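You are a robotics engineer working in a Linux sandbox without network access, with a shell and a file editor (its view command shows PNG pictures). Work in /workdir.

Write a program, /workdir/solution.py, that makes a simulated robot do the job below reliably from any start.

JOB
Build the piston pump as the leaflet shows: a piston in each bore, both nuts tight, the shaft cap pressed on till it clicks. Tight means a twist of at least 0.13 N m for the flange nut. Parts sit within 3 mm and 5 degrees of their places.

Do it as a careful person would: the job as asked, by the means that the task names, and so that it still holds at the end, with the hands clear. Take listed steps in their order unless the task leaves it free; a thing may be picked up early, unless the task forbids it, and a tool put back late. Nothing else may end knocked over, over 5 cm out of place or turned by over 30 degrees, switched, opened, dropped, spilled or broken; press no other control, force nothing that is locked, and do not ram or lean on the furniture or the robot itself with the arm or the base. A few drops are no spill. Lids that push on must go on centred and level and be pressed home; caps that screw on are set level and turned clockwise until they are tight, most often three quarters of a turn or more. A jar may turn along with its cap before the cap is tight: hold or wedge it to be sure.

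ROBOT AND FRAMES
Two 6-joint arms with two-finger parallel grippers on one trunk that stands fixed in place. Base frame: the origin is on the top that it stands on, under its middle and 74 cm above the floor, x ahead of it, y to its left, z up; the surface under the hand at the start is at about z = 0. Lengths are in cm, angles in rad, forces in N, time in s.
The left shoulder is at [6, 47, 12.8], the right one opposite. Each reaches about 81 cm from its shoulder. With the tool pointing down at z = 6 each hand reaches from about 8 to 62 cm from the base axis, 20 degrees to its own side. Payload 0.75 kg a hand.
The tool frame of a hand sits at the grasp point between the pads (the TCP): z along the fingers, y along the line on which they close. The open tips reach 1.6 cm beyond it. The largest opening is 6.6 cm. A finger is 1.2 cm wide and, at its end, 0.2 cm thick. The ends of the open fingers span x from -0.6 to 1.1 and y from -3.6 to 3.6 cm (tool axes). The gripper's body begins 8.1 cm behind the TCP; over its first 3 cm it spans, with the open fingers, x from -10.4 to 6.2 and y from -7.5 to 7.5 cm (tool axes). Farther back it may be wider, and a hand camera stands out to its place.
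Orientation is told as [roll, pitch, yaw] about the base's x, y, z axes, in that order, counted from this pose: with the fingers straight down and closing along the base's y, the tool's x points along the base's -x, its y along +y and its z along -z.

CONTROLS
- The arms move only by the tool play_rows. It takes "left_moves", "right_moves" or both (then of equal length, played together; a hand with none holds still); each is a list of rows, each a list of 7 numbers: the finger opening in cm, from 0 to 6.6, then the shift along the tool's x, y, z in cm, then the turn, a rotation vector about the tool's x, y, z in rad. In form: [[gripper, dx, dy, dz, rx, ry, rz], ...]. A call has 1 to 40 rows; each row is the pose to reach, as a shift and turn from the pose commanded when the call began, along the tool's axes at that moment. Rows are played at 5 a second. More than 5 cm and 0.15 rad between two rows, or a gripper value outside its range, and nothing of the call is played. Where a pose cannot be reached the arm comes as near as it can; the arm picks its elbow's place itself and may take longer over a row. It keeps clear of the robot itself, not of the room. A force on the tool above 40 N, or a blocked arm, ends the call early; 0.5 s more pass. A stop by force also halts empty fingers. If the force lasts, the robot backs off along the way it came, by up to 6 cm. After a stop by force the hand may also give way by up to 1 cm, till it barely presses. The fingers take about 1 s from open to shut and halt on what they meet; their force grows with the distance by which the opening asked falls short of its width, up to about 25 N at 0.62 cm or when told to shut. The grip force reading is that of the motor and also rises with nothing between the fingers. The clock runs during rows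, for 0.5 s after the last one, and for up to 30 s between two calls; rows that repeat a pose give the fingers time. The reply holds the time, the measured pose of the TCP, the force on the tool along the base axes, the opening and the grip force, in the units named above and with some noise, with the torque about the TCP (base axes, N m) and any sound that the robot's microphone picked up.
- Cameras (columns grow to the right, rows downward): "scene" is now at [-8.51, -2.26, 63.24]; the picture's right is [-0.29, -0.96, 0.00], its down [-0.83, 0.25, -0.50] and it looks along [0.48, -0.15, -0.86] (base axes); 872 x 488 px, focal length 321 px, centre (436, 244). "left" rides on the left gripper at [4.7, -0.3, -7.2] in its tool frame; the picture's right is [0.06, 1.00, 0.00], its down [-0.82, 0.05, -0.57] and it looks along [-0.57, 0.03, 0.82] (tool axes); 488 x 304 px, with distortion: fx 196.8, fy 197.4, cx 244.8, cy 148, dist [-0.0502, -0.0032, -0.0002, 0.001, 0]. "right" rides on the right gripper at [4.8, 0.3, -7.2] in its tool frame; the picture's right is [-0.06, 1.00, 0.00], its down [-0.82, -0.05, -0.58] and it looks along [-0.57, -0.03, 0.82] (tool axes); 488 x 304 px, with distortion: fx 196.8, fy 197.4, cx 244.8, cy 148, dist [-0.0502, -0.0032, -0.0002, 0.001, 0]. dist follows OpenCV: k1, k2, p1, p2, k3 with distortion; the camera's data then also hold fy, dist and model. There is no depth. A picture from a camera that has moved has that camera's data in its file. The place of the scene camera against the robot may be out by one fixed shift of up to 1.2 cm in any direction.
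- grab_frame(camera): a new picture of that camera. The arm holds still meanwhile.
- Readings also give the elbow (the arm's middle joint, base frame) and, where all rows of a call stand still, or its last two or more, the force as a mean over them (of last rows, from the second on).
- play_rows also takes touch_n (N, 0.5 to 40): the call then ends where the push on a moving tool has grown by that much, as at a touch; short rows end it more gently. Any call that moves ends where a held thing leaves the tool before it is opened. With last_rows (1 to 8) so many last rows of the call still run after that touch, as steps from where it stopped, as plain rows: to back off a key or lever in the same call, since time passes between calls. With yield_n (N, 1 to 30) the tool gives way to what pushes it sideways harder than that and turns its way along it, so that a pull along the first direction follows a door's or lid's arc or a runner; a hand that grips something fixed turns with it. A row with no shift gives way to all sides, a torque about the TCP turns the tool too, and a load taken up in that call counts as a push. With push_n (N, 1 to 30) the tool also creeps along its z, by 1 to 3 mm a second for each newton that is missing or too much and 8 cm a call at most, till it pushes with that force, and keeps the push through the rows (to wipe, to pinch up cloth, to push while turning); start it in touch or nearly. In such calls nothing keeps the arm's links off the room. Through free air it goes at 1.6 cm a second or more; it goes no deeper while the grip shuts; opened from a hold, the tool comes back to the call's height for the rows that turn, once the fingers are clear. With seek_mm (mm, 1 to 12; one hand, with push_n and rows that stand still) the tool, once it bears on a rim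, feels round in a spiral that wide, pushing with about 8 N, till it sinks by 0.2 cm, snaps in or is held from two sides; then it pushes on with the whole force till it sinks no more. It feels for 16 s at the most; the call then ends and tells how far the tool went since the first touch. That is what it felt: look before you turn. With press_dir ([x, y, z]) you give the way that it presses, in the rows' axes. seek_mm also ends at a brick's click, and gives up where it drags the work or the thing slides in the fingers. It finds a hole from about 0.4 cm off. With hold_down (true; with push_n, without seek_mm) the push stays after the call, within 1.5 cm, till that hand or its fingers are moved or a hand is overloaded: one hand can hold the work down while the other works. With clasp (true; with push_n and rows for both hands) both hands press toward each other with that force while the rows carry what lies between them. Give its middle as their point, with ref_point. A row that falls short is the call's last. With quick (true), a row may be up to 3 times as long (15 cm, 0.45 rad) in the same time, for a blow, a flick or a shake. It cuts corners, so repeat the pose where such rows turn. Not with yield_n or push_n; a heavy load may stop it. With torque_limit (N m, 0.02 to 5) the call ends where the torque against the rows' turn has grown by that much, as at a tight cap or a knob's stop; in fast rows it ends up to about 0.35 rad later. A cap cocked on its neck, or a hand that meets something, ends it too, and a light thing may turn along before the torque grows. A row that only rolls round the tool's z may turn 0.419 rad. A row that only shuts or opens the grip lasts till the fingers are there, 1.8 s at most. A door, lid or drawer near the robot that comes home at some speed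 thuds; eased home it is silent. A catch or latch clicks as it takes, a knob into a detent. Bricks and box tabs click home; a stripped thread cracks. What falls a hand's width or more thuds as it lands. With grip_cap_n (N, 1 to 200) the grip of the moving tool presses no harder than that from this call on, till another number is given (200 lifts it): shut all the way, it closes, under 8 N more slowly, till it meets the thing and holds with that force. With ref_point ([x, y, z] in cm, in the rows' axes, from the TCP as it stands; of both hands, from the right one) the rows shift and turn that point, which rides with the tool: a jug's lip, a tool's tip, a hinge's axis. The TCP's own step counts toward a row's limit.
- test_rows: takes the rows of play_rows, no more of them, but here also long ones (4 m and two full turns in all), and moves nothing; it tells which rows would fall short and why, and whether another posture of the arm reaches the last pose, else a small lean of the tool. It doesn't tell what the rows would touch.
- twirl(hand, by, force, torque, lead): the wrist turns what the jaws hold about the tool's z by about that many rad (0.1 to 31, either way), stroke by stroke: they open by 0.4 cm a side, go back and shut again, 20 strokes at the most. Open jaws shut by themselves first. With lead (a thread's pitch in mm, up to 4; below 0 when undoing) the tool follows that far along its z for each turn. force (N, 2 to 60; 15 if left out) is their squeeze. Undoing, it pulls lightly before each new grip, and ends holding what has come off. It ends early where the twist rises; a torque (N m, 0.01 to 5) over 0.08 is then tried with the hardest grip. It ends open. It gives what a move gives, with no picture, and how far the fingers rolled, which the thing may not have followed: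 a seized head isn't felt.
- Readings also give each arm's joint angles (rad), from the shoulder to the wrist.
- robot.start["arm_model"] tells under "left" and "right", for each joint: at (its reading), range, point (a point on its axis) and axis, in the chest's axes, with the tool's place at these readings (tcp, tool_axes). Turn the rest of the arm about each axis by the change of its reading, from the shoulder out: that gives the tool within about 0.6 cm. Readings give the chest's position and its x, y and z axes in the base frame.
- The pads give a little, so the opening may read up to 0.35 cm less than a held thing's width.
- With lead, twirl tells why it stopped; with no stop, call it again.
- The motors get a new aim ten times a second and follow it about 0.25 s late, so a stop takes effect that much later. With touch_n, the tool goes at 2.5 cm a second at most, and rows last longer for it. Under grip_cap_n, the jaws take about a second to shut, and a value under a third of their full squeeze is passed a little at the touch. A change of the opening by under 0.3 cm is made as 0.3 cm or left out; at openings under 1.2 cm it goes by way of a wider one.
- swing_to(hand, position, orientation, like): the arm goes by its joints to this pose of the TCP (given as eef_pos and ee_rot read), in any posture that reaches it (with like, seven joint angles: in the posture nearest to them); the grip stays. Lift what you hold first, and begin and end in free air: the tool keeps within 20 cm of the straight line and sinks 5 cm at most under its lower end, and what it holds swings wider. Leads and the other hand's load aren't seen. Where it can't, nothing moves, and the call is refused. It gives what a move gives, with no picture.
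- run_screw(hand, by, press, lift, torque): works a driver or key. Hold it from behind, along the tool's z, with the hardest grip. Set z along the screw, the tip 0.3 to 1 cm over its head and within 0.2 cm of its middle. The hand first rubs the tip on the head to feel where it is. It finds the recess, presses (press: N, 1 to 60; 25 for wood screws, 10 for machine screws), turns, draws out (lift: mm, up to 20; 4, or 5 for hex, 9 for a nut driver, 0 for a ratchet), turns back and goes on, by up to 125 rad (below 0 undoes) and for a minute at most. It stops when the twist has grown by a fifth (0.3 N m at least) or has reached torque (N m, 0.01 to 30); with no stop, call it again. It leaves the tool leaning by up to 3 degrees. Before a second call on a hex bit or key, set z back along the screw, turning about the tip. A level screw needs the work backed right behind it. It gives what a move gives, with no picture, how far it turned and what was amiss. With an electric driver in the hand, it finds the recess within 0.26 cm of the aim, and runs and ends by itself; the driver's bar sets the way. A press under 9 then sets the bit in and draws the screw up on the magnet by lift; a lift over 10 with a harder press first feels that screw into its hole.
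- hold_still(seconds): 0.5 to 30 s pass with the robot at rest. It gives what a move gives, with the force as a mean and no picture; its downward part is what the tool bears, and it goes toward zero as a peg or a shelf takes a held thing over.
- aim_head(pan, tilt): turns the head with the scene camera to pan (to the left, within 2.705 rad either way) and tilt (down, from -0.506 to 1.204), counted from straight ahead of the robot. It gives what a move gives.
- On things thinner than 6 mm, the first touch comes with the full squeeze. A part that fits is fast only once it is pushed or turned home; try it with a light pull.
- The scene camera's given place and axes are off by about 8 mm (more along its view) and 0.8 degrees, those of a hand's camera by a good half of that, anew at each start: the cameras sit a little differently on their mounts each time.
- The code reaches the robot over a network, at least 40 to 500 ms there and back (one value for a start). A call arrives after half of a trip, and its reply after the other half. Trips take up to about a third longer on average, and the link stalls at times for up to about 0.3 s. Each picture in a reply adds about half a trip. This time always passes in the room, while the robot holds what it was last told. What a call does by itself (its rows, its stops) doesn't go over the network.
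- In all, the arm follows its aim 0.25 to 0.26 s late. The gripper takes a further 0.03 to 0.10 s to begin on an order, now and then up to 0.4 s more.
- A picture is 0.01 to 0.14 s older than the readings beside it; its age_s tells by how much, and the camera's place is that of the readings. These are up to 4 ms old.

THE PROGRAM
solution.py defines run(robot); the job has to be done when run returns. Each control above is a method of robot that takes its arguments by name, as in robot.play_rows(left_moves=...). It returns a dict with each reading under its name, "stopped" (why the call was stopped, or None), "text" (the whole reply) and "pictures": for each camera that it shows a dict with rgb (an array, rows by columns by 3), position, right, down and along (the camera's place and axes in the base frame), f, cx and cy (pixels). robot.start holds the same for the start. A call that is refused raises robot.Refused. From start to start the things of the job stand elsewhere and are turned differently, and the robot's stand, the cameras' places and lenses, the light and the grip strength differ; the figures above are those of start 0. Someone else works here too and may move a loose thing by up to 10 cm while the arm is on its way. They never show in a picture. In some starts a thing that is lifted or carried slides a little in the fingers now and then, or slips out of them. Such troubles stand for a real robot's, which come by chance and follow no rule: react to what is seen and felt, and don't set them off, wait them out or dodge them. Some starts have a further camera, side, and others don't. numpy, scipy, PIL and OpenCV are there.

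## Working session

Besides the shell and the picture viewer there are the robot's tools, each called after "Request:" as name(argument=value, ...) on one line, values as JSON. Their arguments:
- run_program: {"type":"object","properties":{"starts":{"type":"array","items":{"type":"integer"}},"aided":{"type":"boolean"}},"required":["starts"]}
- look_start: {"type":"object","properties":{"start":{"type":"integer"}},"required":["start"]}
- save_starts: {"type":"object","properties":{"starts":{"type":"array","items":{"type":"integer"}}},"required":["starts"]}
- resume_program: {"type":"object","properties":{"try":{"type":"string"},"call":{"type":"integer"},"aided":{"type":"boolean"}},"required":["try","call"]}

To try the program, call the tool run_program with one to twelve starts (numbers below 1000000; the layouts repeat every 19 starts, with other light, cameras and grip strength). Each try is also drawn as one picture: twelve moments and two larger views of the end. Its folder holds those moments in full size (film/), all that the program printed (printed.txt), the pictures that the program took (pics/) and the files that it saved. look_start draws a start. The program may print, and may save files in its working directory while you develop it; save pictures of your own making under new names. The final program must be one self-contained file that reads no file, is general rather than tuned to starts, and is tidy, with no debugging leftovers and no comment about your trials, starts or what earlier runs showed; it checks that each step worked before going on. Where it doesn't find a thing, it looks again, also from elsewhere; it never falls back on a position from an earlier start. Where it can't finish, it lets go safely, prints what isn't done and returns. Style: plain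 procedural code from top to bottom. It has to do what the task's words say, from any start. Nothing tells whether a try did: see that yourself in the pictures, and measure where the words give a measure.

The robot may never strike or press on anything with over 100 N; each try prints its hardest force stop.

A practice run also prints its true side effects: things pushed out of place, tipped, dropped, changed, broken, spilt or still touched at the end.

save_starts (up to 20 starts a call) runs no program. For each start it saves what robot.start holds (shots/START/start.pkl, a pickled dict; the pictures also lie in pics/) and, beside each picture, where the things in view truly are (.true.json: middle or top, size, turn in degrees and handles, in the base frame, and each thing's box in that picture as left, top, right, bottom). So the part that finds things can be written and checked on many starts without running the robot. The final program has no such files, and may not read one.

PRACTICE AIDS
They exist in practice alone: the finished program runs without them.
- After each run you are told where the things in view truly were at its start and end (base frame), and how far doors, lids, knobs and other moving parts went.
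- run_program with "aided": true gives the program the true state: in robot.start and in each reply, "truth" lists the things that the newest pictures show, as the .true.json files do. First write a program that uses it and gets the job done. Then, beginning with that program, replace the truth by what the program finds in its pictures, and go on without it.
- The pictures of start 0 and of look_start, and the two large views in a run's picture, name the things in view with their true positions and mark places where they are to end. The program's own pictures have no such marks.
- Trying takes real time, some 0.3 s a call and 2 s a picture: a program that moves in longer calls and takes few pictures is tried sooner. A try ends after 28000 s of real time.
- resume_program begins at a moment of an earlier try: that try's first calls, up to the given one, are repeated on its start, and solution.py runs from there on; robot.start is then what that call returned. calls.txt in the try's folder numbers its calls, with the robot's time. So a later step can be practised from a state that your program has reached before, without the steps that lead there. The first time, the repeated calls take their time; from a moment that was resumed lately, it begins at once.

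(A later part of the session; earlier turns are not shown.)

```bash
cd /workdir/dev; cat src/h_special.py src/i_main.py; cat tr.sh; cat lib.py | head -80
```

```text
# ---------------------------------------------------------------- pistons, nuts and cap

STROKE = TURN / 6
DROP_PER_STROKE = 0.025
TIGHT = 0.21
ROLL = np.eye(6)[5]


def tops_of(names):
    return np.array([moved(pose_of(name), np.array([0, 0, part_of(name).height])) for name in names])


def check_seats(hand, seats, home=False):
    """Sees how high each of these parts stands in its seat."""
    view = look(hand)
    for name, seat in seats.items():
        if not find_on_seat(view, name, seat, home):
            raise Mishap(name)


def press(seats, beyond):
    """Presses one or two parts with the fingertips until they are home or this far beyond. Gives the height that is left:
    from above, touch tells that better than sight."""
    names = list(seats)
    seat, tops = seats[names[0]], tops_of(names)
    home = seat_pose(seat)[2, 3] + part_of(names[0]).height
    middle, across = tops.mean(0), tops[-1] - tops[0]
    headings = np.arctan2(across[1], across[0]) + TURN / 4 + np.arange(0, TURN, TURN / (2 if len(names) == 2 else 16))
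    opening = 2.3 if 'bearing' in seats else max(0.3, norm(across) - 0.25)
    hand, (tool, _) = easiest([[tool_pose((*middle[:2], z + 0.4), heading, tilt) @ frame(-TIP) for z in (middle[2], home)]
                               for heading in headings for tilt in TILTS], 3.2, opening, names)
    tips = TIP + (0.4 * (lean_of(tool @ POINTING_DOWN) > 0.1), 0, 0.1)

    def over(points, height):
        pose = tool.copy()
        pose[:3, 3] = (*points.mean(0)[:2], points[:, 2].max() + height) - tool[:3, :3] @ tips
        return pose
    ARMS[hand]['opening'] = opening
    travel(hand, over(tops, 3.4))
    check_seats(hand, seats)
    if not all(is_seated(name, seats[name]) for name in names):
        return np.inf
    use_trim(hand, 'press', kind_of(names[0]))
    doubt = max(0, tops[:, 2].max() - tops_of(names)[:, 2].max())
    dive(hand, over(tops_of(names), doubt + 1.3), tips)
    refit_round(look(hand), seat)
    line_up(hand, over(tops_of(names), doubt + 0.5), tips, 0.1)
    homes = np.array(places_of(names)) if kind_of(names[0]) == 'piston' else tops_of(names)
    homes[:, 2] = home - beyond
    left = push_down(hand, over(homes, 0), tips, 4.2) - beyond
    slide(hand, raised(pose_of(hand), tops[:, 2].max() + 3.4 - moved(pose_of(hand), tips)[2]), 1.0)
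    loosen_pump()
    check_seats(hand, seats, left < 0.5)
    return left


def press_in(seats, clicks=0):
    """Brings one or two push-fit parts into their seats and presses them home, with as many clicks as they should give."""
    clicks += STATE['clicks']
    for attempt in range(6):
        for name, seat in seats.items():
            install(name, seat)
        try:
            if press(seats, 0.6 * (STATE['clicks'] < clicks)) < 0.25 + 0.05 * attempt and STATE['clicks'] >= clicks:
                break
        except Mishap as mishap:
            recover(mishap.args[0])
    else:
        raise Stuck(f'the {name} does not go home')
    for name, seat in seats.items():
        place_body(name, seat.carrier, seat.pose, IN_PLACE * PLAY['shaft'])


def fit_pistons(numbers):
    """The loose retainer tips if one piston is pushed into it alone. So the first two are stood on opposite holes and
    pressed in together; they then hold the retainer for the others."""
    release = 4.0 if len(numbers) == 2 else 1.8
    press_in({f'piston {number + 1}': Seat('barrel', upright(*polar(BORE_CIRCLE, number * TURN / 7), 1.1), 4.3, release)
              for number in numbers})


def is_tight(hand, end):
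    """Turns on in small steps until the twist stays high, or the nut's corners begin to force the jaws apart."""
    arm, twists, width = ARMS[hand], [0, 0], ARMS[hand]['width']
    while arm['command'][5] < end + 0.3:
        reply = send(hand, [arm['command'] + 0.03 * ROLL] * 2)
        twists.append(abs(np.dot(reply[hand + '_wrist_torque'], pose_of(hand)[:3, 2])))
        width = min(width, arm['width'])
        if min(twists[-3:]) > TIGHT or arm['width'] > width + 0.045:
            return np.mean(twists[-3:]) > 0.16
        if len(twists) > 6 and np.mean(twists[-4:]) < 0.09:
            break
    return False


def run_nut(name, hand, first, angle):
    """Screws a nut down by rolling the wrist to and fro, and tells whether it got tight. The jaws begin open round it."""
    arm, nut, lag = ARMS[hand], BODIES[name]['pose'], np.array([0, 0, -0.1])
    widest = part_of(name).width + 0.15 + 0.6 * lean_of(first @ POINTING_DOWN)

    def goal():
        return raised(pose_of('base') @ first, nut[2, 3])

    def stroke_start():
        q = motor_angles(hand, frame(lag) @ goal())
        return q + (leads(hand, q)[1] + arm['trim']['angles']) * (1 - ROLL)
    start = stroke_start()
    send(hand, [start + angle * ROLL])
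    for _ in range(48):
        lag = np.clip(lag + 0.5 * miss(hand, goal(), TIP * (0, 0, 1)), -0.7, 0.7)
        set_grip(hand, 0)
        if not part_of(name).width - 0.25 < arm['width'] < widest:
            return False
        angles = np.linspace(angle, STROKE, 2 + int((STROKE - angle) / (0.1 if nut[2, 3] < 5.4 else 0.22)))[1:]
        if send(hand, [start + turned * ROLL for turned in angles], torque_limit=0.13)['stopped']:
            return is_tight(hand, start[5] + STROKE)
        if arm['width'] > widest:
            return False
        nut[2, 3], arm['opening'] = max(5.2, nut[2, 3] - DROP_PER_STROKE), 2.6
        end, start, angle = arm['command'], stroke_start(), 0
        send(hand, [end, start + STROKE * ROLL, start])
    return False


def check_nut(hand, name):
    view = look(hand)
    refit_round(view, Seat('base', None, 0))
    loosen(name, (0.03, 0.03, 0.03, 0.005, 0.005, 0.25))
    if not track(view, name, (0.05, 0.05, 0.4, 0.02, 0.02, 0.2)):
        raise Mishap(name)


def tighten(name, side):
    """The fingers have room for a sixth of a turn only, facing the housing and leaning a little away from it.
    At the edge of its reach the hand also has to lean aside."""
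    stud = pose_of('base') @ upright(side * STUD, 0, 0.4, np.pi * (side > 0))
    starts = [stud @ frame(rotation=(aside, -away, 0)) @ tool_pose((0, 0, 0), heading + STROKE / 2) @ frame(-TIP * (0, 0, 1))
              for away, aside, heading in grid((0.08, 0, 0.16, 0.3), (0, -0.1, 0.1, -0.2, 0.2), (0, -0.15, 0.15, -0.3, 0.3))
              if aside or not heading]
    hand, (first, _) = easiest([[raised(start, 5.2), raised(start, 5.2) @ upright(yaw=STROKE)] for start in starts],
                               3.3, 2.6, [name], 0.3)
    first = inv(pose_of('base')) @ raised(first, -5.2)
    facing = yaw_of(first @ upright(yaw=STROKE / 2))

    def above(height, angle):
        return raised(pose_of('base') @ first, BODIES[name]['pose'][2, 3] + height) @ upright(yaw=angle)
    ARMS[hand]['opening'] = 2.8
    travel(hand, above(4.0, STROKE / 2))
    check_nut(hand, name)
    angle = (facing - yaw_of(BODIES[name]['pose']) + 0.08) % STROKE - 0.08
    use_trim(hand, 'turn', name)
    dive(hand, above(1.8, angle), TIP)
    line_up(hand, above(0.05, angle), TIP, 0.12)
    tight = run_nut(name, hand, first, angle)
    BODIES[name]['pose'] = upright(side * STUD, 0, BODIES[name]['pose'][2, 3], yaw_of(relative(hand, 'base')[0]) + STROKE / 2)
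    let_go(hand, 2.8, 3.5)
    check_nut(hand, name)
    return tight and BODIES[name]['pose'][2, 3] < 5.6


def fit_nut(name, side):
    for _ in range(8):
        if not on_pump(name):
            install(name, Seat('base', upright(side * STUD, 0, 5.2), 1.8, 1.1))
        try:
            if tighten(name, side):
                return
        except Mishap as mishap:
            recover(mishap.args[0])
    raise Stuck(f'{name} does not get tight')




# ---------------------------------------------------------------- the job

def nearer_stud():
    """The side of the base whose stud is nearer to the nuts."""
    return 1 if 'nut 1' not in BODIES or relative('nut 1', 'base')[0][0, 3] > 0 else -1


def fit_nuts():
    side = nearer_stud()
    fit_nut('nut 1', side)
    fit_nut('nut 2', -side)


STEPS = [
    ('valve plate', install, 'valve plate', Seat('base', upright(z=4.0), 1.6)),
    ('barrel', install, 'barrel', Seat('base', upright(z=4.6), 1.0)),
    ('collar', install, 'collar', Seat('barrel', upright(z=4.0), 1.0)),
    ('retainer', install, 'retainer', Seat('barrel', upright(z=4.9), 0.5)),
    *[(f'piston in bore {numbers[0] + 1}', fit_pistons, numbers) for numbers in ((0, 3), (5,), (1,), (4,), (6,), (2,))],
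    ('shaft', press_in, {'shaft': Seat('barrel', upright(z=1.0), 4.4, 0.1)}),
    ('thrust plate', install, 'thrust plate', Seat('barrel', upright(z=5.85), 5.95)),
    ('bearing', press_in, {'bearing': Seat('barrel', upright(z=6.4), 5.4, 4.3)}),
    ('housing', install, 'housing', Seat('base', upright(z=4.0), 7.0)),
    ('nuts', fit_nuts),
    ('cap', press_in, {'cap': Seat('barrel', upright(z=10.25), 1.55, 0.25)}, 1),
]


def clear_hands():
    """Sets down what is still held and takes both hands away from the work."""
    for arm in ARMS.values():
        if arm['held']:
            recover(arm['held'])
    if STATE['busy']:
        park(STATE['busy'])


def run(robot):
    begin(robot)
    done = 0
    try:
        look_round()
        for _, action, *arguments in STEPS:
            action(*arguments)
            done += 1
    except (Stuck, robot.Refused) as trouble:
        print(f'Stopped, because {trouble}. Not done:', ', '.join(step[0] for step in STEPS[done:]))
    try:
        clear_hands()
    except (Stuck, Mishap, robot.Refused) as trouble:
        print('The hands could not be cleared:', trouble)
#!/bin/bash
# tr.sh run first last [nofit]: trace lines between call numbers
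python3 - "$@" <<'P'
import sys,re
run,a,b=sys.argv[1],int(sys.argv[2]),int(sys.argv[3]); n=0
for l in open('/workdir/runs/%s/trace.txt'%run):
    m=re.match(r'\s*(look|dive|lower|travel|grip|pushed|S|STOPPED) (\d+)',l)
    if m: n=int(m[2])
    if a<=n<=b and not(len(sys.argv)>4 and re.match(r'\s*fit (%s)'%('.' if sys.argv[4]=='all' else sys.argv[4]),l)): print(re.sub(r' +',' ',l.rstrip())[:150])
P
import glob,pickle,types,sys,time,json
exec(compile(''.join(open(f).read() for f in sorted(glob.glob('/workdir/dev/src/*.py'))),'src','exec'))
np.set_printoptions(precision=3,suppress=True,linewidth=220)
def overlay(view,names,S=3,col=((255,0,255),(0,255,255),(0,255,0),(0,0,255),(255,255,0))):
    im=cv2.resize(np.clip(view['image'],0,255).astype(np.uint8),None,fx=S,fy=S,interpolation=cv2.INTER_CUBIC)[...,::-1].copy()
    for k,n in enumerate(names):
        e,_=visible_edges(view,n)
        for u in project(view,moved(inv(pose_of(view['camera']))@pose_of(n),e[:,:3])): cv2.circle(im,tuple(np.round(((u+.5)*S-.5)*16).astype(int).tolist()),int(5*S+2),col[k%len(col)],-1,cv2.LINE_AA,4)
    return im
def sheet(ims,cols,f):
    ims=ims+[0*ims[0]]*(-len(ims)%cols); cv2.imwrite(f,np.vstack([np.hstack(ims[k:k+cols]) for k in range(0,len(ims),cols)]))
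def reset(start):
    ARMS.clear(); BODIES.clear(); STATE.clear(); begin(types.SimpleNamespace(start=start))
_S={}
def states(run):
    if run not in _S: _S.clear(); _S[run]=pickle.load(open('/workdir/runs/%s/states.pkl'%run,'rb'))
    return _S[run]
def st(run,n):
    hand,chain,blob,pic=states(run)[n]; a,b,s=pickle.loads(blob)
    for D,d in((ARMS,a),(BODIES,b),(STATE,s)): D.clear(); D.update(d)
    STATE.setdefault('leads',[]); return view_of(hand,pic)
def crop(view,im,name,size=300,S=3,z=None):
    p=moved(inv(pose_of(view['camera']))@pose_of(name),np.array([0,0,part_of(name).height/2 if z is None else z])); u=(project(view,p)*S).astype(int)
    im=cv2.copyMakeBorder(im,size,size,size,size,0); u=np.clip(u,0,np.array(im.shape[1::-1])-2*size)+size
    return im[u[1]-size//2:u[1]+size//2,u[0]-size//2:u[0]+size//2].copy()
def label(im,t): cv2.putText(im,t,(3,14),0,0.45,(0,255,255),1); return im
def sup_overlay(view,name,pose,S=6,edges=None):
    e=visible_edges(view,name)[0] if edges is None else edges
    px,nm,_=linearised(view,e,pose); off,cl=nearest_edges(view,px,nm,1.5); w=cl*np.exp(-(off/0.9)**2)
    im=cv2.resize(np.clip(view['image']*1.25,0,255).astype(np.uint8),None,fx=S,fy=S,interpolation=cv2.INTER_CUBIC)[...,::-1].copy()
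    for u,x in zip(px,w): cv2.circle(im,tuple(np.round(((u+.5)*S-.5)*16).astype(int).tolist()),30,(255*(1-x),255*x,255*(1-x)),-1,cv2.LINE_AA,4)
    return im
def ckload(run,tag):
    a,b,s=pickle.loads(pickle.load(open('/workdir/runs/%s/ck.pkl'%run,'rb'))[tag][1])
    for D,d in((ARMS,a),(BODIES,b),(STATE,s)): D.clear(); D.update(d)
```

```bash
cd /workdir/dev; ./tr.sh 066_start46 372 440 'base|barrel|retainer|left fingers|right fingers' | cut -c1-150
```

```text
 lower 372 [26.83 6.33 13.21] lag [ 2.2 -0.4 3. ] [2.1, -4.7, 5.9]
 lower 373 [26.95 6.46 12.36] lag [2.4 1. 1.6] [2.6, -6.0, 8.4]
 lower 374 [26.81 6.51 12.15] lag [1.7 0.8 2. ] [5.3, -6.8, 14.7]
 pushed 374 left 0.03 [-0.4 0.3 0.3]
 slide 375 [26.82 6.49 17.08]
 look 376 left
 fit LOSE piston 3
 fit ev 195
 fit piston 3 0.54/0.53 [ 0.05 0.03 -0.01 -0.01 0.01 -0.01]
 fit ev 204
 onseat piston 3 True [ 0.02 0.02 -0.01 -0.01 0.01 0. ]
 pressed 0.02711717946121084
== checkpoint s9 call 376 t 584.5 cpu 47
STEP 10 shaft
TAKE shaft right tilt 0.45 [ 15.64 -34. 1.21]
 travel 377 left [32. 47. 36.] miss [ 0.14 -0. -0.05] t 589.6
 travel 378 right [ 15.96 -33.54 16.63] miss [-0.11 -0.36 -0.18] t 592.8
 look 379 right
 fit shaft rack 0.72/0.48 [ 0.03 -0.01 0.07 -0. 0. -0. ]
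 fit shaft rack 0.73/0.48 [ 0.02 -0.01 0.06 -0. 0. -0. ]
 fit shaft 0.67/0.85 [-0.15 0.21 -0.03 0.01 0.01 -0.08]
 fit shaft 0.74/0.85 [-0.17 0.24 -0.02 0.01 0.01 -0. ]
 dive 380 [ 1.4 0.2 -1.8] rot [-8. 6. -6.] n 3 trim [-2. 4. 3. 0. -6. -2.]
 look 381 right
 fit shaft rack 0.77/0.43 [ 0. 0.03 0.02 0. -0. -0. ]
 fit shaft rack 0.77/0.43 [ 0. 0.04 0.02 0. -0. -0. ]
 fit shaft 0.70/0.85 [-0.02 0.05 -0.03 0.01 0. 0.05]
 fit shaft 0.72/0.85 [-0.02 0.06 -0.03 0.01 0. 0.06]
 dive 382 [ 0.7 0.2 -1.7] rot [-2. -2. 3.] n 4 trim [-1. 2. 3. -1. -4. -2.]
 dive 383 [ 0.2 -0.3 -1.7] rot [2. 0. 1.] n 5 trim [-1. 0. 2. -1. -2. -2.]
 grip 384 0 -> width 1.52 force 33.0
 slide 385 [ 16.15 -33.43 12.68]
 look 386 right
 fit shaft 0.69/0.96 [ 0.28 0.09 0.15 0.02 -0.01 -0.02]
 fit shaft 0.75/0.96 [ 0.28 0.09 0.24 0.02 -0.01 -0.02]
 fit shaft 0.77/0.96 [ 0.26 0.08 0.24 0.02 -0.01 -0.04]
 fit ev 35
 fit ev 33
 fit shaft 0.78/0.96 [-0.02 0.54 -0.39 0.04 0.01 -0.02]
 fit ev 45
 fit ev 33
 hold True [ 3.28 -0.48 -7.23 0.62 -0.24 -2.5 ]
PUT shaft barrel [0. 0. 1. 0. 0. 0.9]
 travel 388 right [27.28 4.5 20.93] miss [ 0.23 -0.07 0.22] t 613.2
 look 389 right
 fit shaft 0.97/1.00 [ 0. 0.01 0. 0. -0. -0. ]
 fit shaft 0.97/1.00 [-0. -0. 0.01 0. -0. -0. ]
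 fit shaft 0.97/1.00 [ 0.18 -0.1 0.01 -0.01 -0.02 -0. ]
 fit shaft 0.97/1.00 [-0. -0. 0.01 0. -0. -0. ]
 hold True [ 3.29 -0.49 -7.22 0.62 -0.24 -2.5 ]
 dive 390 [-1.3 1.5 -2.1] rot [ 0. -5. 2.] n 1 trim [ -1. 3. -10. -3. 4. -6.]
 look 391 right
 fit shaft 0.97/1.00 [-0. -0. 0. -0. 0. -0.]
 fit shaft 0.97/1.00 [-0. -0.01 0. -0. 0. -0. ]
 fit shaft 0.97/1.00 [ 0.19 -0.16 0.01 -0.02 -0.02 0. ]
 fit shaft 0.97/1.00 [ 0. -0.01 0. -0. -0. -0. ]
 hold True [ 3.29 -0.49 -7.23 0.62 -0.24 -2.5 ]
 dive 392 [ 0.3 -0.3 1.6] rot [ 2. -1. -3.] n 2 trim [-0. 2. -5. -5. 0. -1.]
 dive 393 [ 0.5 -0.4 -0.6] rot [-2. 3. 1.] n 3 trim [-1. 2. -7. -3. 2. -3.]
 dive 394 [0.8 1. 3.4] rot [-6. 1. 5.] n 3 trim [-1. 2. -7. -3. 2. -3.]
 lower 395 [27.38 4.69 17.39] lag [ 2.7 -0.1 5.4] [0.2, 5.1, 10.9]
 lower 396 [27.3 4.46 17.38] lag [ 2.5 -0.5 11.2] [3.4, 10.2, 6.2]
 lower 397 [27.25 4.42 17.37] lag [ 2. -0.2 11.9] [0.6, 2.0, 11.8]
 pushed 397 left 3.75 [ 1.4 -0.1 37.5]
 look 398 right
 fit shaft 0.94/1.00 [-0.19 0.18 0.04 0.03 0.03 -0. ]
 fit shaft 0.97/1.00 [-0.06 0.04 0.05 0.01 0.02 -0. ]
 fit shaft 0.98/1.00 [ 0.22 -0.05 0.05 0.01 -0.01 -0.01]
 fit shaft 0.98/1.00 [-0.02 0.01 0.05 0.01 0.01 -0. ]
 hold True [ 3.5 -0.54 -7.06 0.67 -0.26 -2.5 ]
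 slide 399 [27.1 4.36 18.7 ]
 look 400 right
 fit shaft 0.97/1.00 [ 0.04 -0.03 0.02 -0. -0.01 0. ]
 fit shaft 0.97/1.00 [ 0.04 -0.03 0.03 -0. -0.01 0. ]
 fit shaft 0.98/1.00 [ 0.29 -0.19 0.04 -0.02 -0.03 0. ]
 fit shaft 0.97/1.00 [ 0.04 -0.03 0.03 -0. -0.01 0. ]
 hold True [ 3.44 -0.54 -7.07 0.66 -0.26 -2.5 ]
 dive 401 [ 0.3 -0.2 -1.2] rot [0. 1. 1.] n 4 trim [-1. 2. -8. -3. 3. -4.]
 dive 402 [ 0.1 -1.4 1.6] rot [-1. 0. -2.] n 5 trim [ 1. 2. -7. -4. 3. -2.]
 dive 403 [ 0.4 -0.3 -1. ] rot [ 1. -1. -1.] n 6 trim [ 1. 1. -7. -4. 3. -1.]
 dive 404 [ 1. -0.1 1. ] rot [-5. 1. -0.] n 6 trim [ 1. 1. -7. -4. 3. -1.]
 lower 405 [27.38 4.58 17.34] lag [ 3. -0.7 8.1] [-1.1, 6.4, 13.1]
 lower 406 [27.44 4.63 17.31] lag [ 3.8 -1.2 12.7] [-2.1, 1.9, 14.1]
 lower 407 [27.46 4.62 17.31] lag [ 3.8 -1.4 13.2] [0.6, 5.4, 16.1]
 pushed 407 left 3.79 [ 6. -2.1 37.9]
 look 408 right
 fit shaft 0.34/1.00 [-0.28 0.23 0.01 0.04 0.04 -0. ]
 fit shaft 0.93/1.00 [-0.2 0.13 0.05 0.03 0.05 -0. ]
 fit ev 218
 fit ev 196
 fit shaft 0.97/1.00 [-0.6 0.31 0.11 0.05 0.09 0.01]
 fit shaft 0.96/1.00 [-0.1 0.06 0.05 0.02 0.04 -0. ]
 hold True [ 3.62 -0.53 -6.9 0.73 -0.28 -2.48]
 slide 409 [27.33 4.46 18.54]
 look 410 right
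 fit shaft 0.97/1.00 [ 0.07 -0.03 0. -0. -0.01 -0. ]
 fit shaft 0.97/1.00 [ 0.07 -0.04 0. -0. -0.01 -0. ]
 fit shaft 0.97/1.00 [ 0.37 -0.21 0.01 -0.02 -0.04 -0. ]
 fit shaft 0.97/1.00 [ 0.06 -0.04 0. -0. -0.01 0. ]
 hold True [ 3.56 -0.55 -6.94 0.72 -0.28 -2.49]
 dive 411 [0.6 1.5 0.1] rot [-2. -1. -1.] n 7 trim [ 0. 1. -6. -4. 3. -2.]
 dive 412 [ 0.7 -1.4 1.1] rot [ 1. -1. 4.] n 8 trim [ 1. -0. -3. -5. 0. -1.]
 dive 413 [-1.3 0.3 -0.2] rot [0. 1. 0.] n 9 trim [ 1. 1. -6. -4. 1. -2.]
 dive 414 [ 1.2 0. -1.1] rot [-2. 0. 0.] n 10 trim [ 1. 0. -5. -4. 3. -3.]
 dive 415 [ 0.2 0.9 -1.1] rot [-1. 1. -1.] n 11 trim [-0. 0. -7. -3. 4. -5.]
 dive 416 [-0.7 -0.2 1. ] rot [ 2. -3. 2.] n 11 trim [-0. 0. -7. -3. 4. -5.]
 lower 417 [27.25 4.57 17.28] lag [ 2.2 -0.5 8.2] [-0.2, 2.4, 8.9]
 lower 418 [27.29 4.61 17.27] lag [ 2.9 -0.7 13. ] [-0.4, 2.8, 14.3]
 lower 419 [27.32 4.69 17.26] lag [ 3.8 -0.7 13.9] [-0.5, 0.7, 12.3]
 pushed 419 left 3.82 [ 5.6 -1.2 38.2]
 look 420 right
 fit shaft 0.96/1.00 [-0.15 0.04 0.03 0.01 0.03 0. ]
 fit shaft 0.98/1.00 [-0.03 0.01 0.03 0. 0.01 -0. ]
 fit shaft 0.99/1.00 [-0.01 -0.09 0.03 -0.01 0.01 0.01]
 fit shaft 0.98/1.00 [-0. -0. 0.03 0. 0.01 -0. ]
 hold True [ 3.67 -0.5 -6.84 0.75 -0.28 -2.47]
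 slide 421 [27.23 4.73 18.76]
 look 422 right
 fit shaft 0.98/1.00 [ 0.07 -0.07 -0. -0.01 -0.01 -0. ]
 fit shaft 0.97/1.00 [ 0.07 -0.07 -0. -0.01 -0.01 0. ]
 fit shaft 0.98/1.00 [ 0.27 -0.19 -0. -0.02 -0.03 0. ]
 fit shaft 0.98/1.00 [ 0.08 -0.08 -0. -0.01 -0.01 0. ]
 hold True [ 3.59 -0.48 -6.9 0.74 -0.27 -2.48]
 dive 423 [ 0.5 -1.2 1.1] rot [0. 2. 3.] n 12 trim [ 0. -0. -5. -2. 3. -4.]
 dive 424 [ 0.3 -1.2 1.1] rot [0. 2. 3.] n 13 trim [ 1. -0. -4. -2. 1. -4.]
 dive 425 [-0.7 1.4 0.8] rot [ 1. -0. -1.] n 14 trim [-0. 0. -4. -2. 0. -5.]
 dive 426 [-0.3 -0.6 0.1] rot [-2. -2. -2.] n 15 trim [ 1. 1. -5. -3. 2. -4.]
 dive 427 [-1.3 -1.6 1.3] rot [2. 1. 5.] n 15 trim [ 1. 1. -5. -3. 2. -4.]
 lower 428 [27.1 4.37 17.24] lag [ 1.5 -1.2 8. ] [-0.1, 1.4, 10.7]
 lower 429 [27.16 4.46 17.2 ] lag [ 2.7 -1.5 12.6] [-0.3, 1.0, 13.4]
 lower 430 [27.2 4.52 17.21] lag [ 3.4 -1.6 15.1] [-1.6, 0.7, 13.8]
 pushed 430 left 3.81 [ 5.4 -2.6 38.1]
 look 431 right
 fit shaft 0.93/1.00 [-0.19 0.01 0.01 0.01 0.04 0. ]
 fit shaft 0.96/1.00 [-0.06 -0.03 0.01 0.01 0.03 -0. ]
 fit shaft 0.98/1.00 [-0.1 -0.11 0.01 -0. 0.03 0.01]
 fit shaft 0.97/1.00 [-0.02 -0.05 0.01 0. 0.02 -0. ]
 hold True [ 3.72 -0.39 -6.8 0.79 -0.27 -2.46]
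 slide 432 [27.07 4.42 18.09]
 look 433 right
 fit shaft 0.84/1.00 [ 0.48 -0.08 -0.02 -0.01 -0.05 -0.02]
 fit shaft 0.84/1.00 [ 0.48 -0.07 -0.02 -0.01 -0.05 -0.02]
 fit shaft 0.85/1.00 [ 0.49 -0.08 -0.03 -0.01 -0.05 -0.02]
 fit shaft 0.84/1.00 [ 0.48 -0.07 -0.02 -0.01 -0.05 -0.02]
 hold True [ 3.36 -0.58 -7.08 0.74 -0.27 -2.5 ]
 dive 434 [ 0.1 -0.9 -0.9] rot [ 2. -1. -0.] n 16 trim [ 1. 1. -5. -3. 2. -3.]
 dive 435 [ 0.1 0.5 -0.7] rot [-2. 1. 2.] n 17 trim [ 1. 1. -6. -2. 3. -5.]
 dive 436 [0.9 1.1 4.6] rot [-1. 3. 0.] n 17 trim [ 1. 1. -6. -2. 3. -5.]
 lower 437 [26.99 4.27 17.47] lag [2.5 0.7 6.6] [-1.1, 3.6, 4.2]
 lower 438 [26.85 4.1 17.18] lag [2.5 1.5 9. ] [2.1, 10.7, 4.9]
 lower 439 [26.98 4.21 17.15] lag [ 5.1 1.4 14.9] [-0.4, 4.8, 13.3]
 lower 440 [26.97 4.2 17.15] lag [ 5. 1.5 15.8] [-0.3, 3.3, 12.6]
 pushed 440 left 3.73 [ 4.2 -0.1 37.3]
```

```bash
cd /workdir/dev; ls /workdir/runs/066_start46 | head -30; ls /workdir/runs/066_start46/film; cat mc.py; cat /tmp/redo.log; cat pw.py; cat mk.sh; wc -l harness*.py
```

```text
calls.txt
ck.pkl
film
film.png
log.pkl
o006.jpg
o008.jpg
o010.jpg
o012.jpg
o014.jpg
o016.jpg
o019.jpg
o021.jpg
o023.jpg
o025.jpg
o027.jpg
o029.jpg
o032.jpg
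o035.jpg
o037.jpg
o041.jpg
o043.jpg
o045.jpg
o050.jpg
o053.jpg
o055.jpg
o057.jpg
o061.jpg
o063.jpg
o065.jpg
00_0s.png
01_38s.png
02_64s.png
03_100s.png
04_145s.png
05_180s.png
06_248s.png
07_308s.png
08_423s.png
09_580s.png
10_646s.png
11_741s.png
# mc.py out cols scale x0 y0 x1 y1 files : montage of crops
import sys,cv2,numpy as np
o,c,s=sys.argv[1],int(sys.argv[2]),float(sys.argv[3]); x0,y0,x1,y1=map(int,sys.argv[4:8]); I=[]
for f in sys.argv[8:]:
    im=cv2.resize(cv2.imread(f)[y0:y1,x0:x1],None,fx=s,fy=s,interpolation=cv2.INTER_CUBIC); cv2.putText(im,f[-22:-4],(4,16),0,0.55,(0,255,255),1); I.append(im)
I+=[0*I[0]]*(-len(I)%c); cv2.imwrite(o,np.vstack([np.hstack(I[k:k+c]) for k in range(0,len(I),c)]))
def main(robot):
    whole(robot)
#!/bin/bash
cd /workdir/dev; cat src/*.py harness.py "$@" > ../solution.py; python3 -m py_compile ../solution.py
106 harness.py
```

```bash
cd /workdir/runs/066_start46; python3 /workdir/dev/mc.py /tmp/a.jpg 3 1.3 0 0 488 304 o381.jpg o386.jpg o389.jpg o391.jpg o398.jpg o431.jpg; cat /workdir/dev/harness.py
```

```text
# ---- dev harness
import pickle as _pk, time as _time, traceback as _tb, types as _ty
np.set_printoptions(precision=2,suppress=True,linewidth=220)
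_LOG=[]; _OFFSET=[0]; _OUT=[]; _V=[1]; _VIEW=[]; _CK={}; _EV=[]
def _N(): return len(_LOG)-1+_OFFSET[0]
def _p(*a): _OUT.append(' '.join(str(x) for x in a))
def _ev(*a): _p('!!',*a); _EV.append('%d '%_N()+' '.join(str(x) for x in a))
def _wrap(robot):
    w=_ty.SimpleNamespace(start=robot.start,Refused=robot.Refused); _LOG.append(('start',{},robot.start))
    def mk(n):
        def f(**kw):
            _flush()
            try: r=getattr(robot,n)(**kw)
            except robot.Refused as e:
                _LOG.append((n,kw,str(e))); _ev('REFUSED',n,e); raise
            _LOG.append((n,kw,r)); STATE['reply']=r if 't' in r else STATE.get('reply')
            if r.get('stopped'): (_p if 'torque' in r['stopped'] else _ev)('STOPPED',_N(),r['stopped'][:90])
            for l in r.get('text','').split('\n'):
                if n!='test_rows' and any(k in l for k in ('ound','heard','short','could not','click')): _ev('TEXT',l[:100])
            return r
        return f
    for n in('play_rows','test_rows','grab_frame','twirl','swing_to','hold_still','aim_head'): setattr(w,n,mk(n))
    return w
def _dump(): return _pk.dumps((ARMS,BODIES,{k:v for k,v in STATE.items() if k not in('robot','views','reply')}))
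def _t(): return (STATE.get('reply') or {}).get('t')
def ck(tag):
    _CK[tag]=(_N(),_dump()); _p('== checkpoint',tag,'call',_N(),'t',_t(),'cpu %.0f'%_time.process_time())
def restore(robot,blob):
    a,b,s=_pk.loads(blob); ARMS.update(a); BODIES.update(b); STATE.update(s); STATE['robot']=robot
    for k,v in dict(clicks=0,leads=[],aimed=None,shunned=[],last_seen={},stock={n for n in BODIES if BODIES[n]['parent'] in RACKS}).items(): STATE.setdefault(k,v)
    for h,a in ARMS.items():
        a.setdefault('in step',True)
        q=joints_for(h,read_tool(robot.start,h))
        if np.abs(q-a['q']).max()>0.012: _ev('DESYNC',h,q-a['q']); a['command']=a['command']+q-a['q']; a['q']=q; a['in step']=False
def _step(k,label,action):
    def w(*args):
        _p('STEP',k,label); STATE['label']=label
        try: action(*args)
        except Exception as e: _ev('FAIL',label,repr(e),[(f.name,f.lineno) for f in _tb.extract_tb(e.__traceback__) if f.name[0]!='_' and f.name not in('f','run','main','w')][-5:]); ck('fail'); raise
        ck('s%d'%k)
    return w
STEPS[:]=[(s[0],_step(k,s[0],s[1]),*s[2:]) for k,s in enumerate(STEPS)]
def steps(first=0,last=99):
    for label,action,*args in STEPS[first:last+1]: action(*args)
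whole=run
def run(robot):
    try: main(_wrap(robot)); _ev('END OK')
    except Exception as e: _ev('EXC',STATE.get('label'),repr(e),[(f.name,f.lineno) for f in _tb.extract_tb(e.__traceback__) if f.name[0]!='_' and f.name not in('f','run','main','w')][-5:])
    finally:
        _flush(); ck('end'); _pk.dump(_LOG,open('log.pkl','wb')); _pk.dump(_CK,open('ck.pkl','wb')); open('trace.txt','w').write('\n'.join(_OUT)+'\n')
        print('\n'.join(e[:230] for e in _EV[-7:]))
def _debug():
    g=globals()
    def hook(name,after=None,before=None):
        fn=g[name]
        def w(*a,**k):
            pre=before(*a,**k) if before else None
            r=fn(*a,**k)
            if after: after(r,pre,*a,**k)
            return r
        g[name]=w
    def rad(hand,goal,pt): return (about_z(bearing_from(hand,goal[:3,3])).T@-miss(hand,goal,pt)*10).round(1)
    def bf(f,p0,view,name,search=None):
        if 'pose' in f: _p('    fit %-12s %.2f/%.2f'%(name,f['merit'],f['share']),twist(inv(p0)@f['pose']))
        if _VIEW and _VIEW[0] is view: _VIEW[2].append(name)
    hook('best_fit',bf,lambda view,name,search=None:relative(name,view['camera'])[0])
    hook('dive',lambda r,_,hand,goal,pt,*a,**k:_p('    dive',_N(),rad(hand,goal,pt),'rot',(twist(goal@inv(pose_of(hand)))[3:]*1e3).round(0),'n',ARMS[hand]['trim']['dives'],'trim',(ARMS[hand]['trim']['angles']*1e3).round(0)))
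    def lk(v,_,hand): _VIEW[:]=[v,_N(),[]]; _p('  look',_N(),hand)
    hook('look',lk)
    hook('set_grip',lambda r,_,hand,o:_p('  grip',_N(),o,'-> width',r[hand+'_width'],'force',r[hand+'_grasp_force']))
    hook('travel',lambda r,_,hand,tool:_p('  travel',_N(),hand,tool[:3,3],'miss',miss(hand,tool,TIP),'t',_t()))
    hook('lower',lambda r,_,hand,goal,s:_p('    lower',_N(),pose_of(hand)[:3,3],'lag',rad(hand,goal,TIP),r[hand+'_force']))
    hook('push_down',lambda r,_,hand,goal,pt,o:_p('  pushed',_N(),'left %.2f'%r,rad(hand,goal,pt)))
    hook('take',None,lambda name,hand,grip:_p('TAKE',name,hand,'tilt %.2f'%np.arccos(-grip[2,2]),pose_of(name)[:3,3]))
    hook('put',lambda r,_,name,seat:_p('  rests',name,twist(off_seat(name,seat))),lambda name,seat:_p('PUT',name,seat.carrier,twist(seat.pose)))
    hook('check_hold',lambda r,_,name,*a:_p('  hold',r,twist(POINTING_DOWN@BODIES[name]['pose'])))
    hook('retainer_tilt',lambda r,_,name:_p('    tilt %.3f'%r))
    hook('press',lambda r,_,*a:_p('  pressed',r),lambda seats,b:_p('PRESS',list(seats)))
    hook('find_on_seat',lambda r,_,view,name,seat,*a:_p('  onseat',name,r,twist(off_seat(name,seat)) if r else ''))
    hook('evidence',lambda r,_,view:_p('    fit ev %.0f'%r))
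    hook('look_at',None,lambda point,height,turn=0:_p('  LOOK AT',point,height,turn))
    hook('slide',lambda r,_,hand,goal,s=0:_p('    slide',_N(),pose_of(hand)[:3,3]))
    hook('check_nut',lambda r,_,hand,name:_p('  nut',twist(BODIES[name]['pose'])))
    hook('recover',None,lambda name:(_ev('MISHAP',name,[f.name for f in _tb.extract_tb(__import__('sys').exc_info()[2]) if f.name not in('w','f')][-3:],pose_of(name)[:3,3] if name in BODIES else ''),ck('mishap%d'%_N())))
    hook('look_round',lambda *a:(_p('  SURVEY',[(n,twist(pose_of(n))[[0,1,5]]) for n in (*LANDMARKS,'leaflet') if n in BODIES]),ck('survey')))
    hook('lose',None,lambda name:_p('    fit LOSE',name))
    hook('find',lambda r,_,name,*a:_ev('FOUND',name,BODIES[name]['parent'],twist(pose_of(name))))
    hook('hand_over',None,lambda name,seat:_p('HAND OVER',name))
    hook('tighten',lambda r,_,*a:_p('  TIGHT',r))
    def sd(r,_,hand,cmds,openings=(),**o):
        import sys
        if sys._getframe(2).f_code.co_name in('run_nut','is_tight'): _p('    S',_N(),pose_of(hand)[:3,3],'q6 %.3f'%ARMS[hand]['q'][5],((ARMS[hand]['command']-ARMS[hand]['q'])*1000).round().astype(int),r[hand+'_wrist_torque'][2],r[hand+'_force'],r[hand+'_width'],r['t'])
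    hook('send',sd)
def _flush():
    if _V and _VIEW:
        view,n,names=_VIEW; _VIEW.clear(); S=2
        im=cv2.resize(np.clip(view['image'],0,255).astype(np.uint8),None,fx=S,fy=S,interpolation=cv2.INTER_CUBIC)[...,::-1].copy()
        col=((255,0,255),(0,255,255),(0,255,0),(0,0,255),(255,255,0))
        for k,nm in enumerate(dict.fromkeys(names)):
            if nm not in BODIES: continue
            e,_=visible_edges(view,nm)
            for u in project(view,moved(inv(pose_of(view['camera']))@pose_of(nm),e[:,:3])): cv2.circle(im,tuple(np.round(((u+.5)*S-.5)*16).astype(int).tolist()),12,col[k%5],-1,cv2.LINE_AA,4)
        cv2.imwrite('o%03d.jpg'%n,im,[1,88])
_debug()
```

View /tmp/a.jpg

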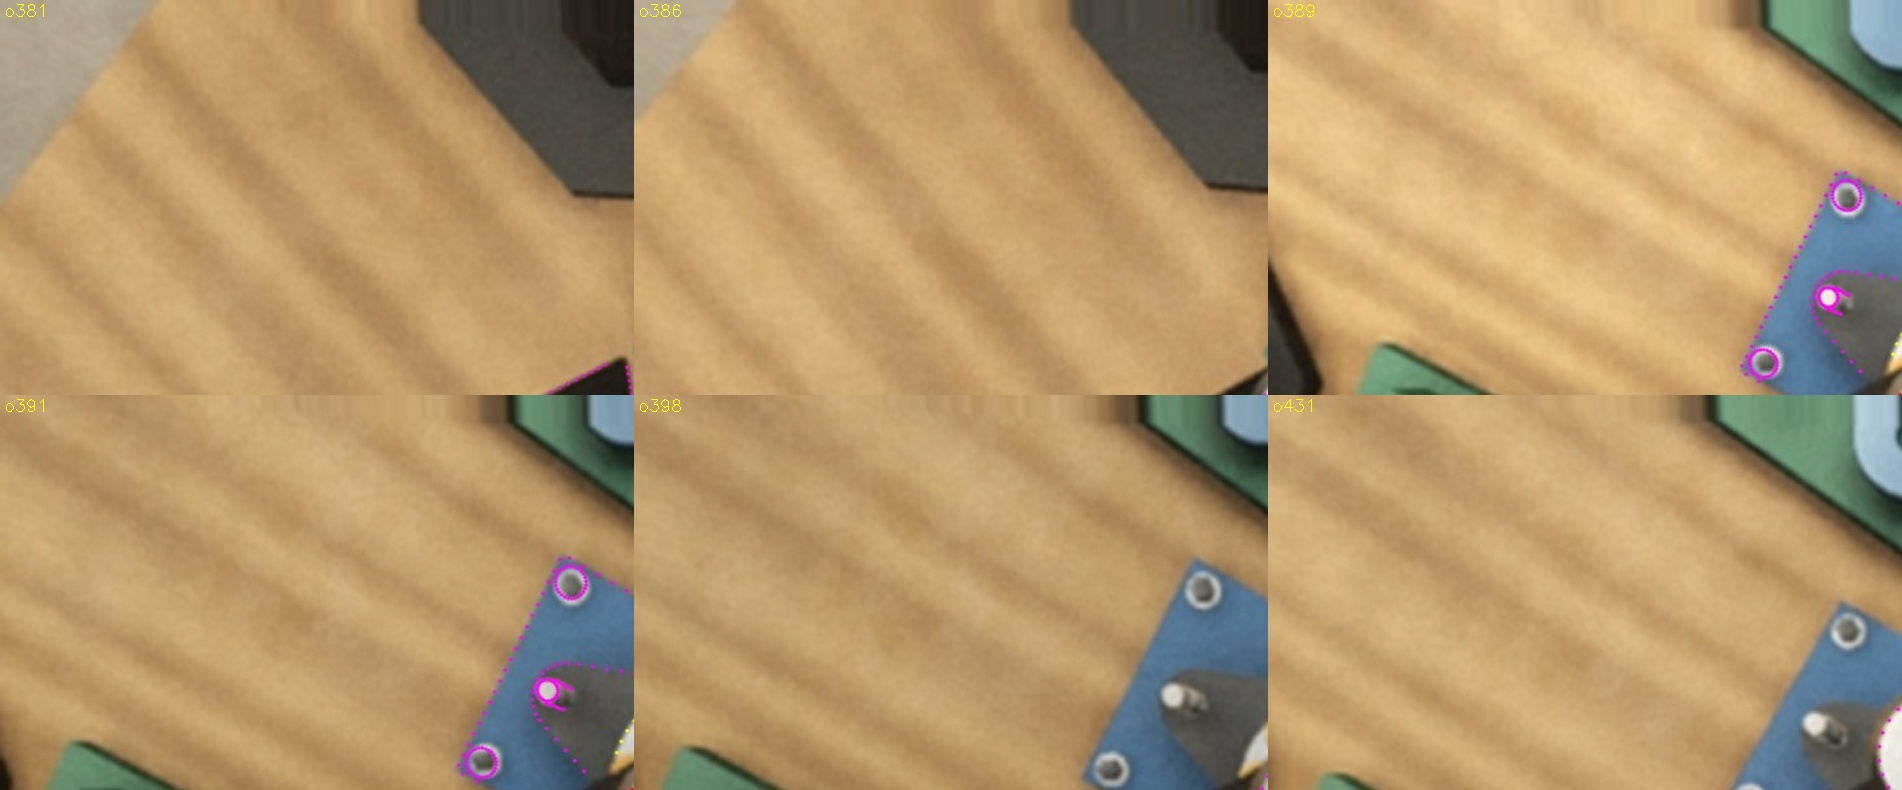

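```bash
cd /workdir/runs/066_start46; python3 /workdir/dev/mc.py /tmp/a.jpg 3 1.0 250 200 750 608 o381.jpg o386.jpg o389.jpg o391.jpg o398.jpg o431.jpg
```

```text
(no output)
```

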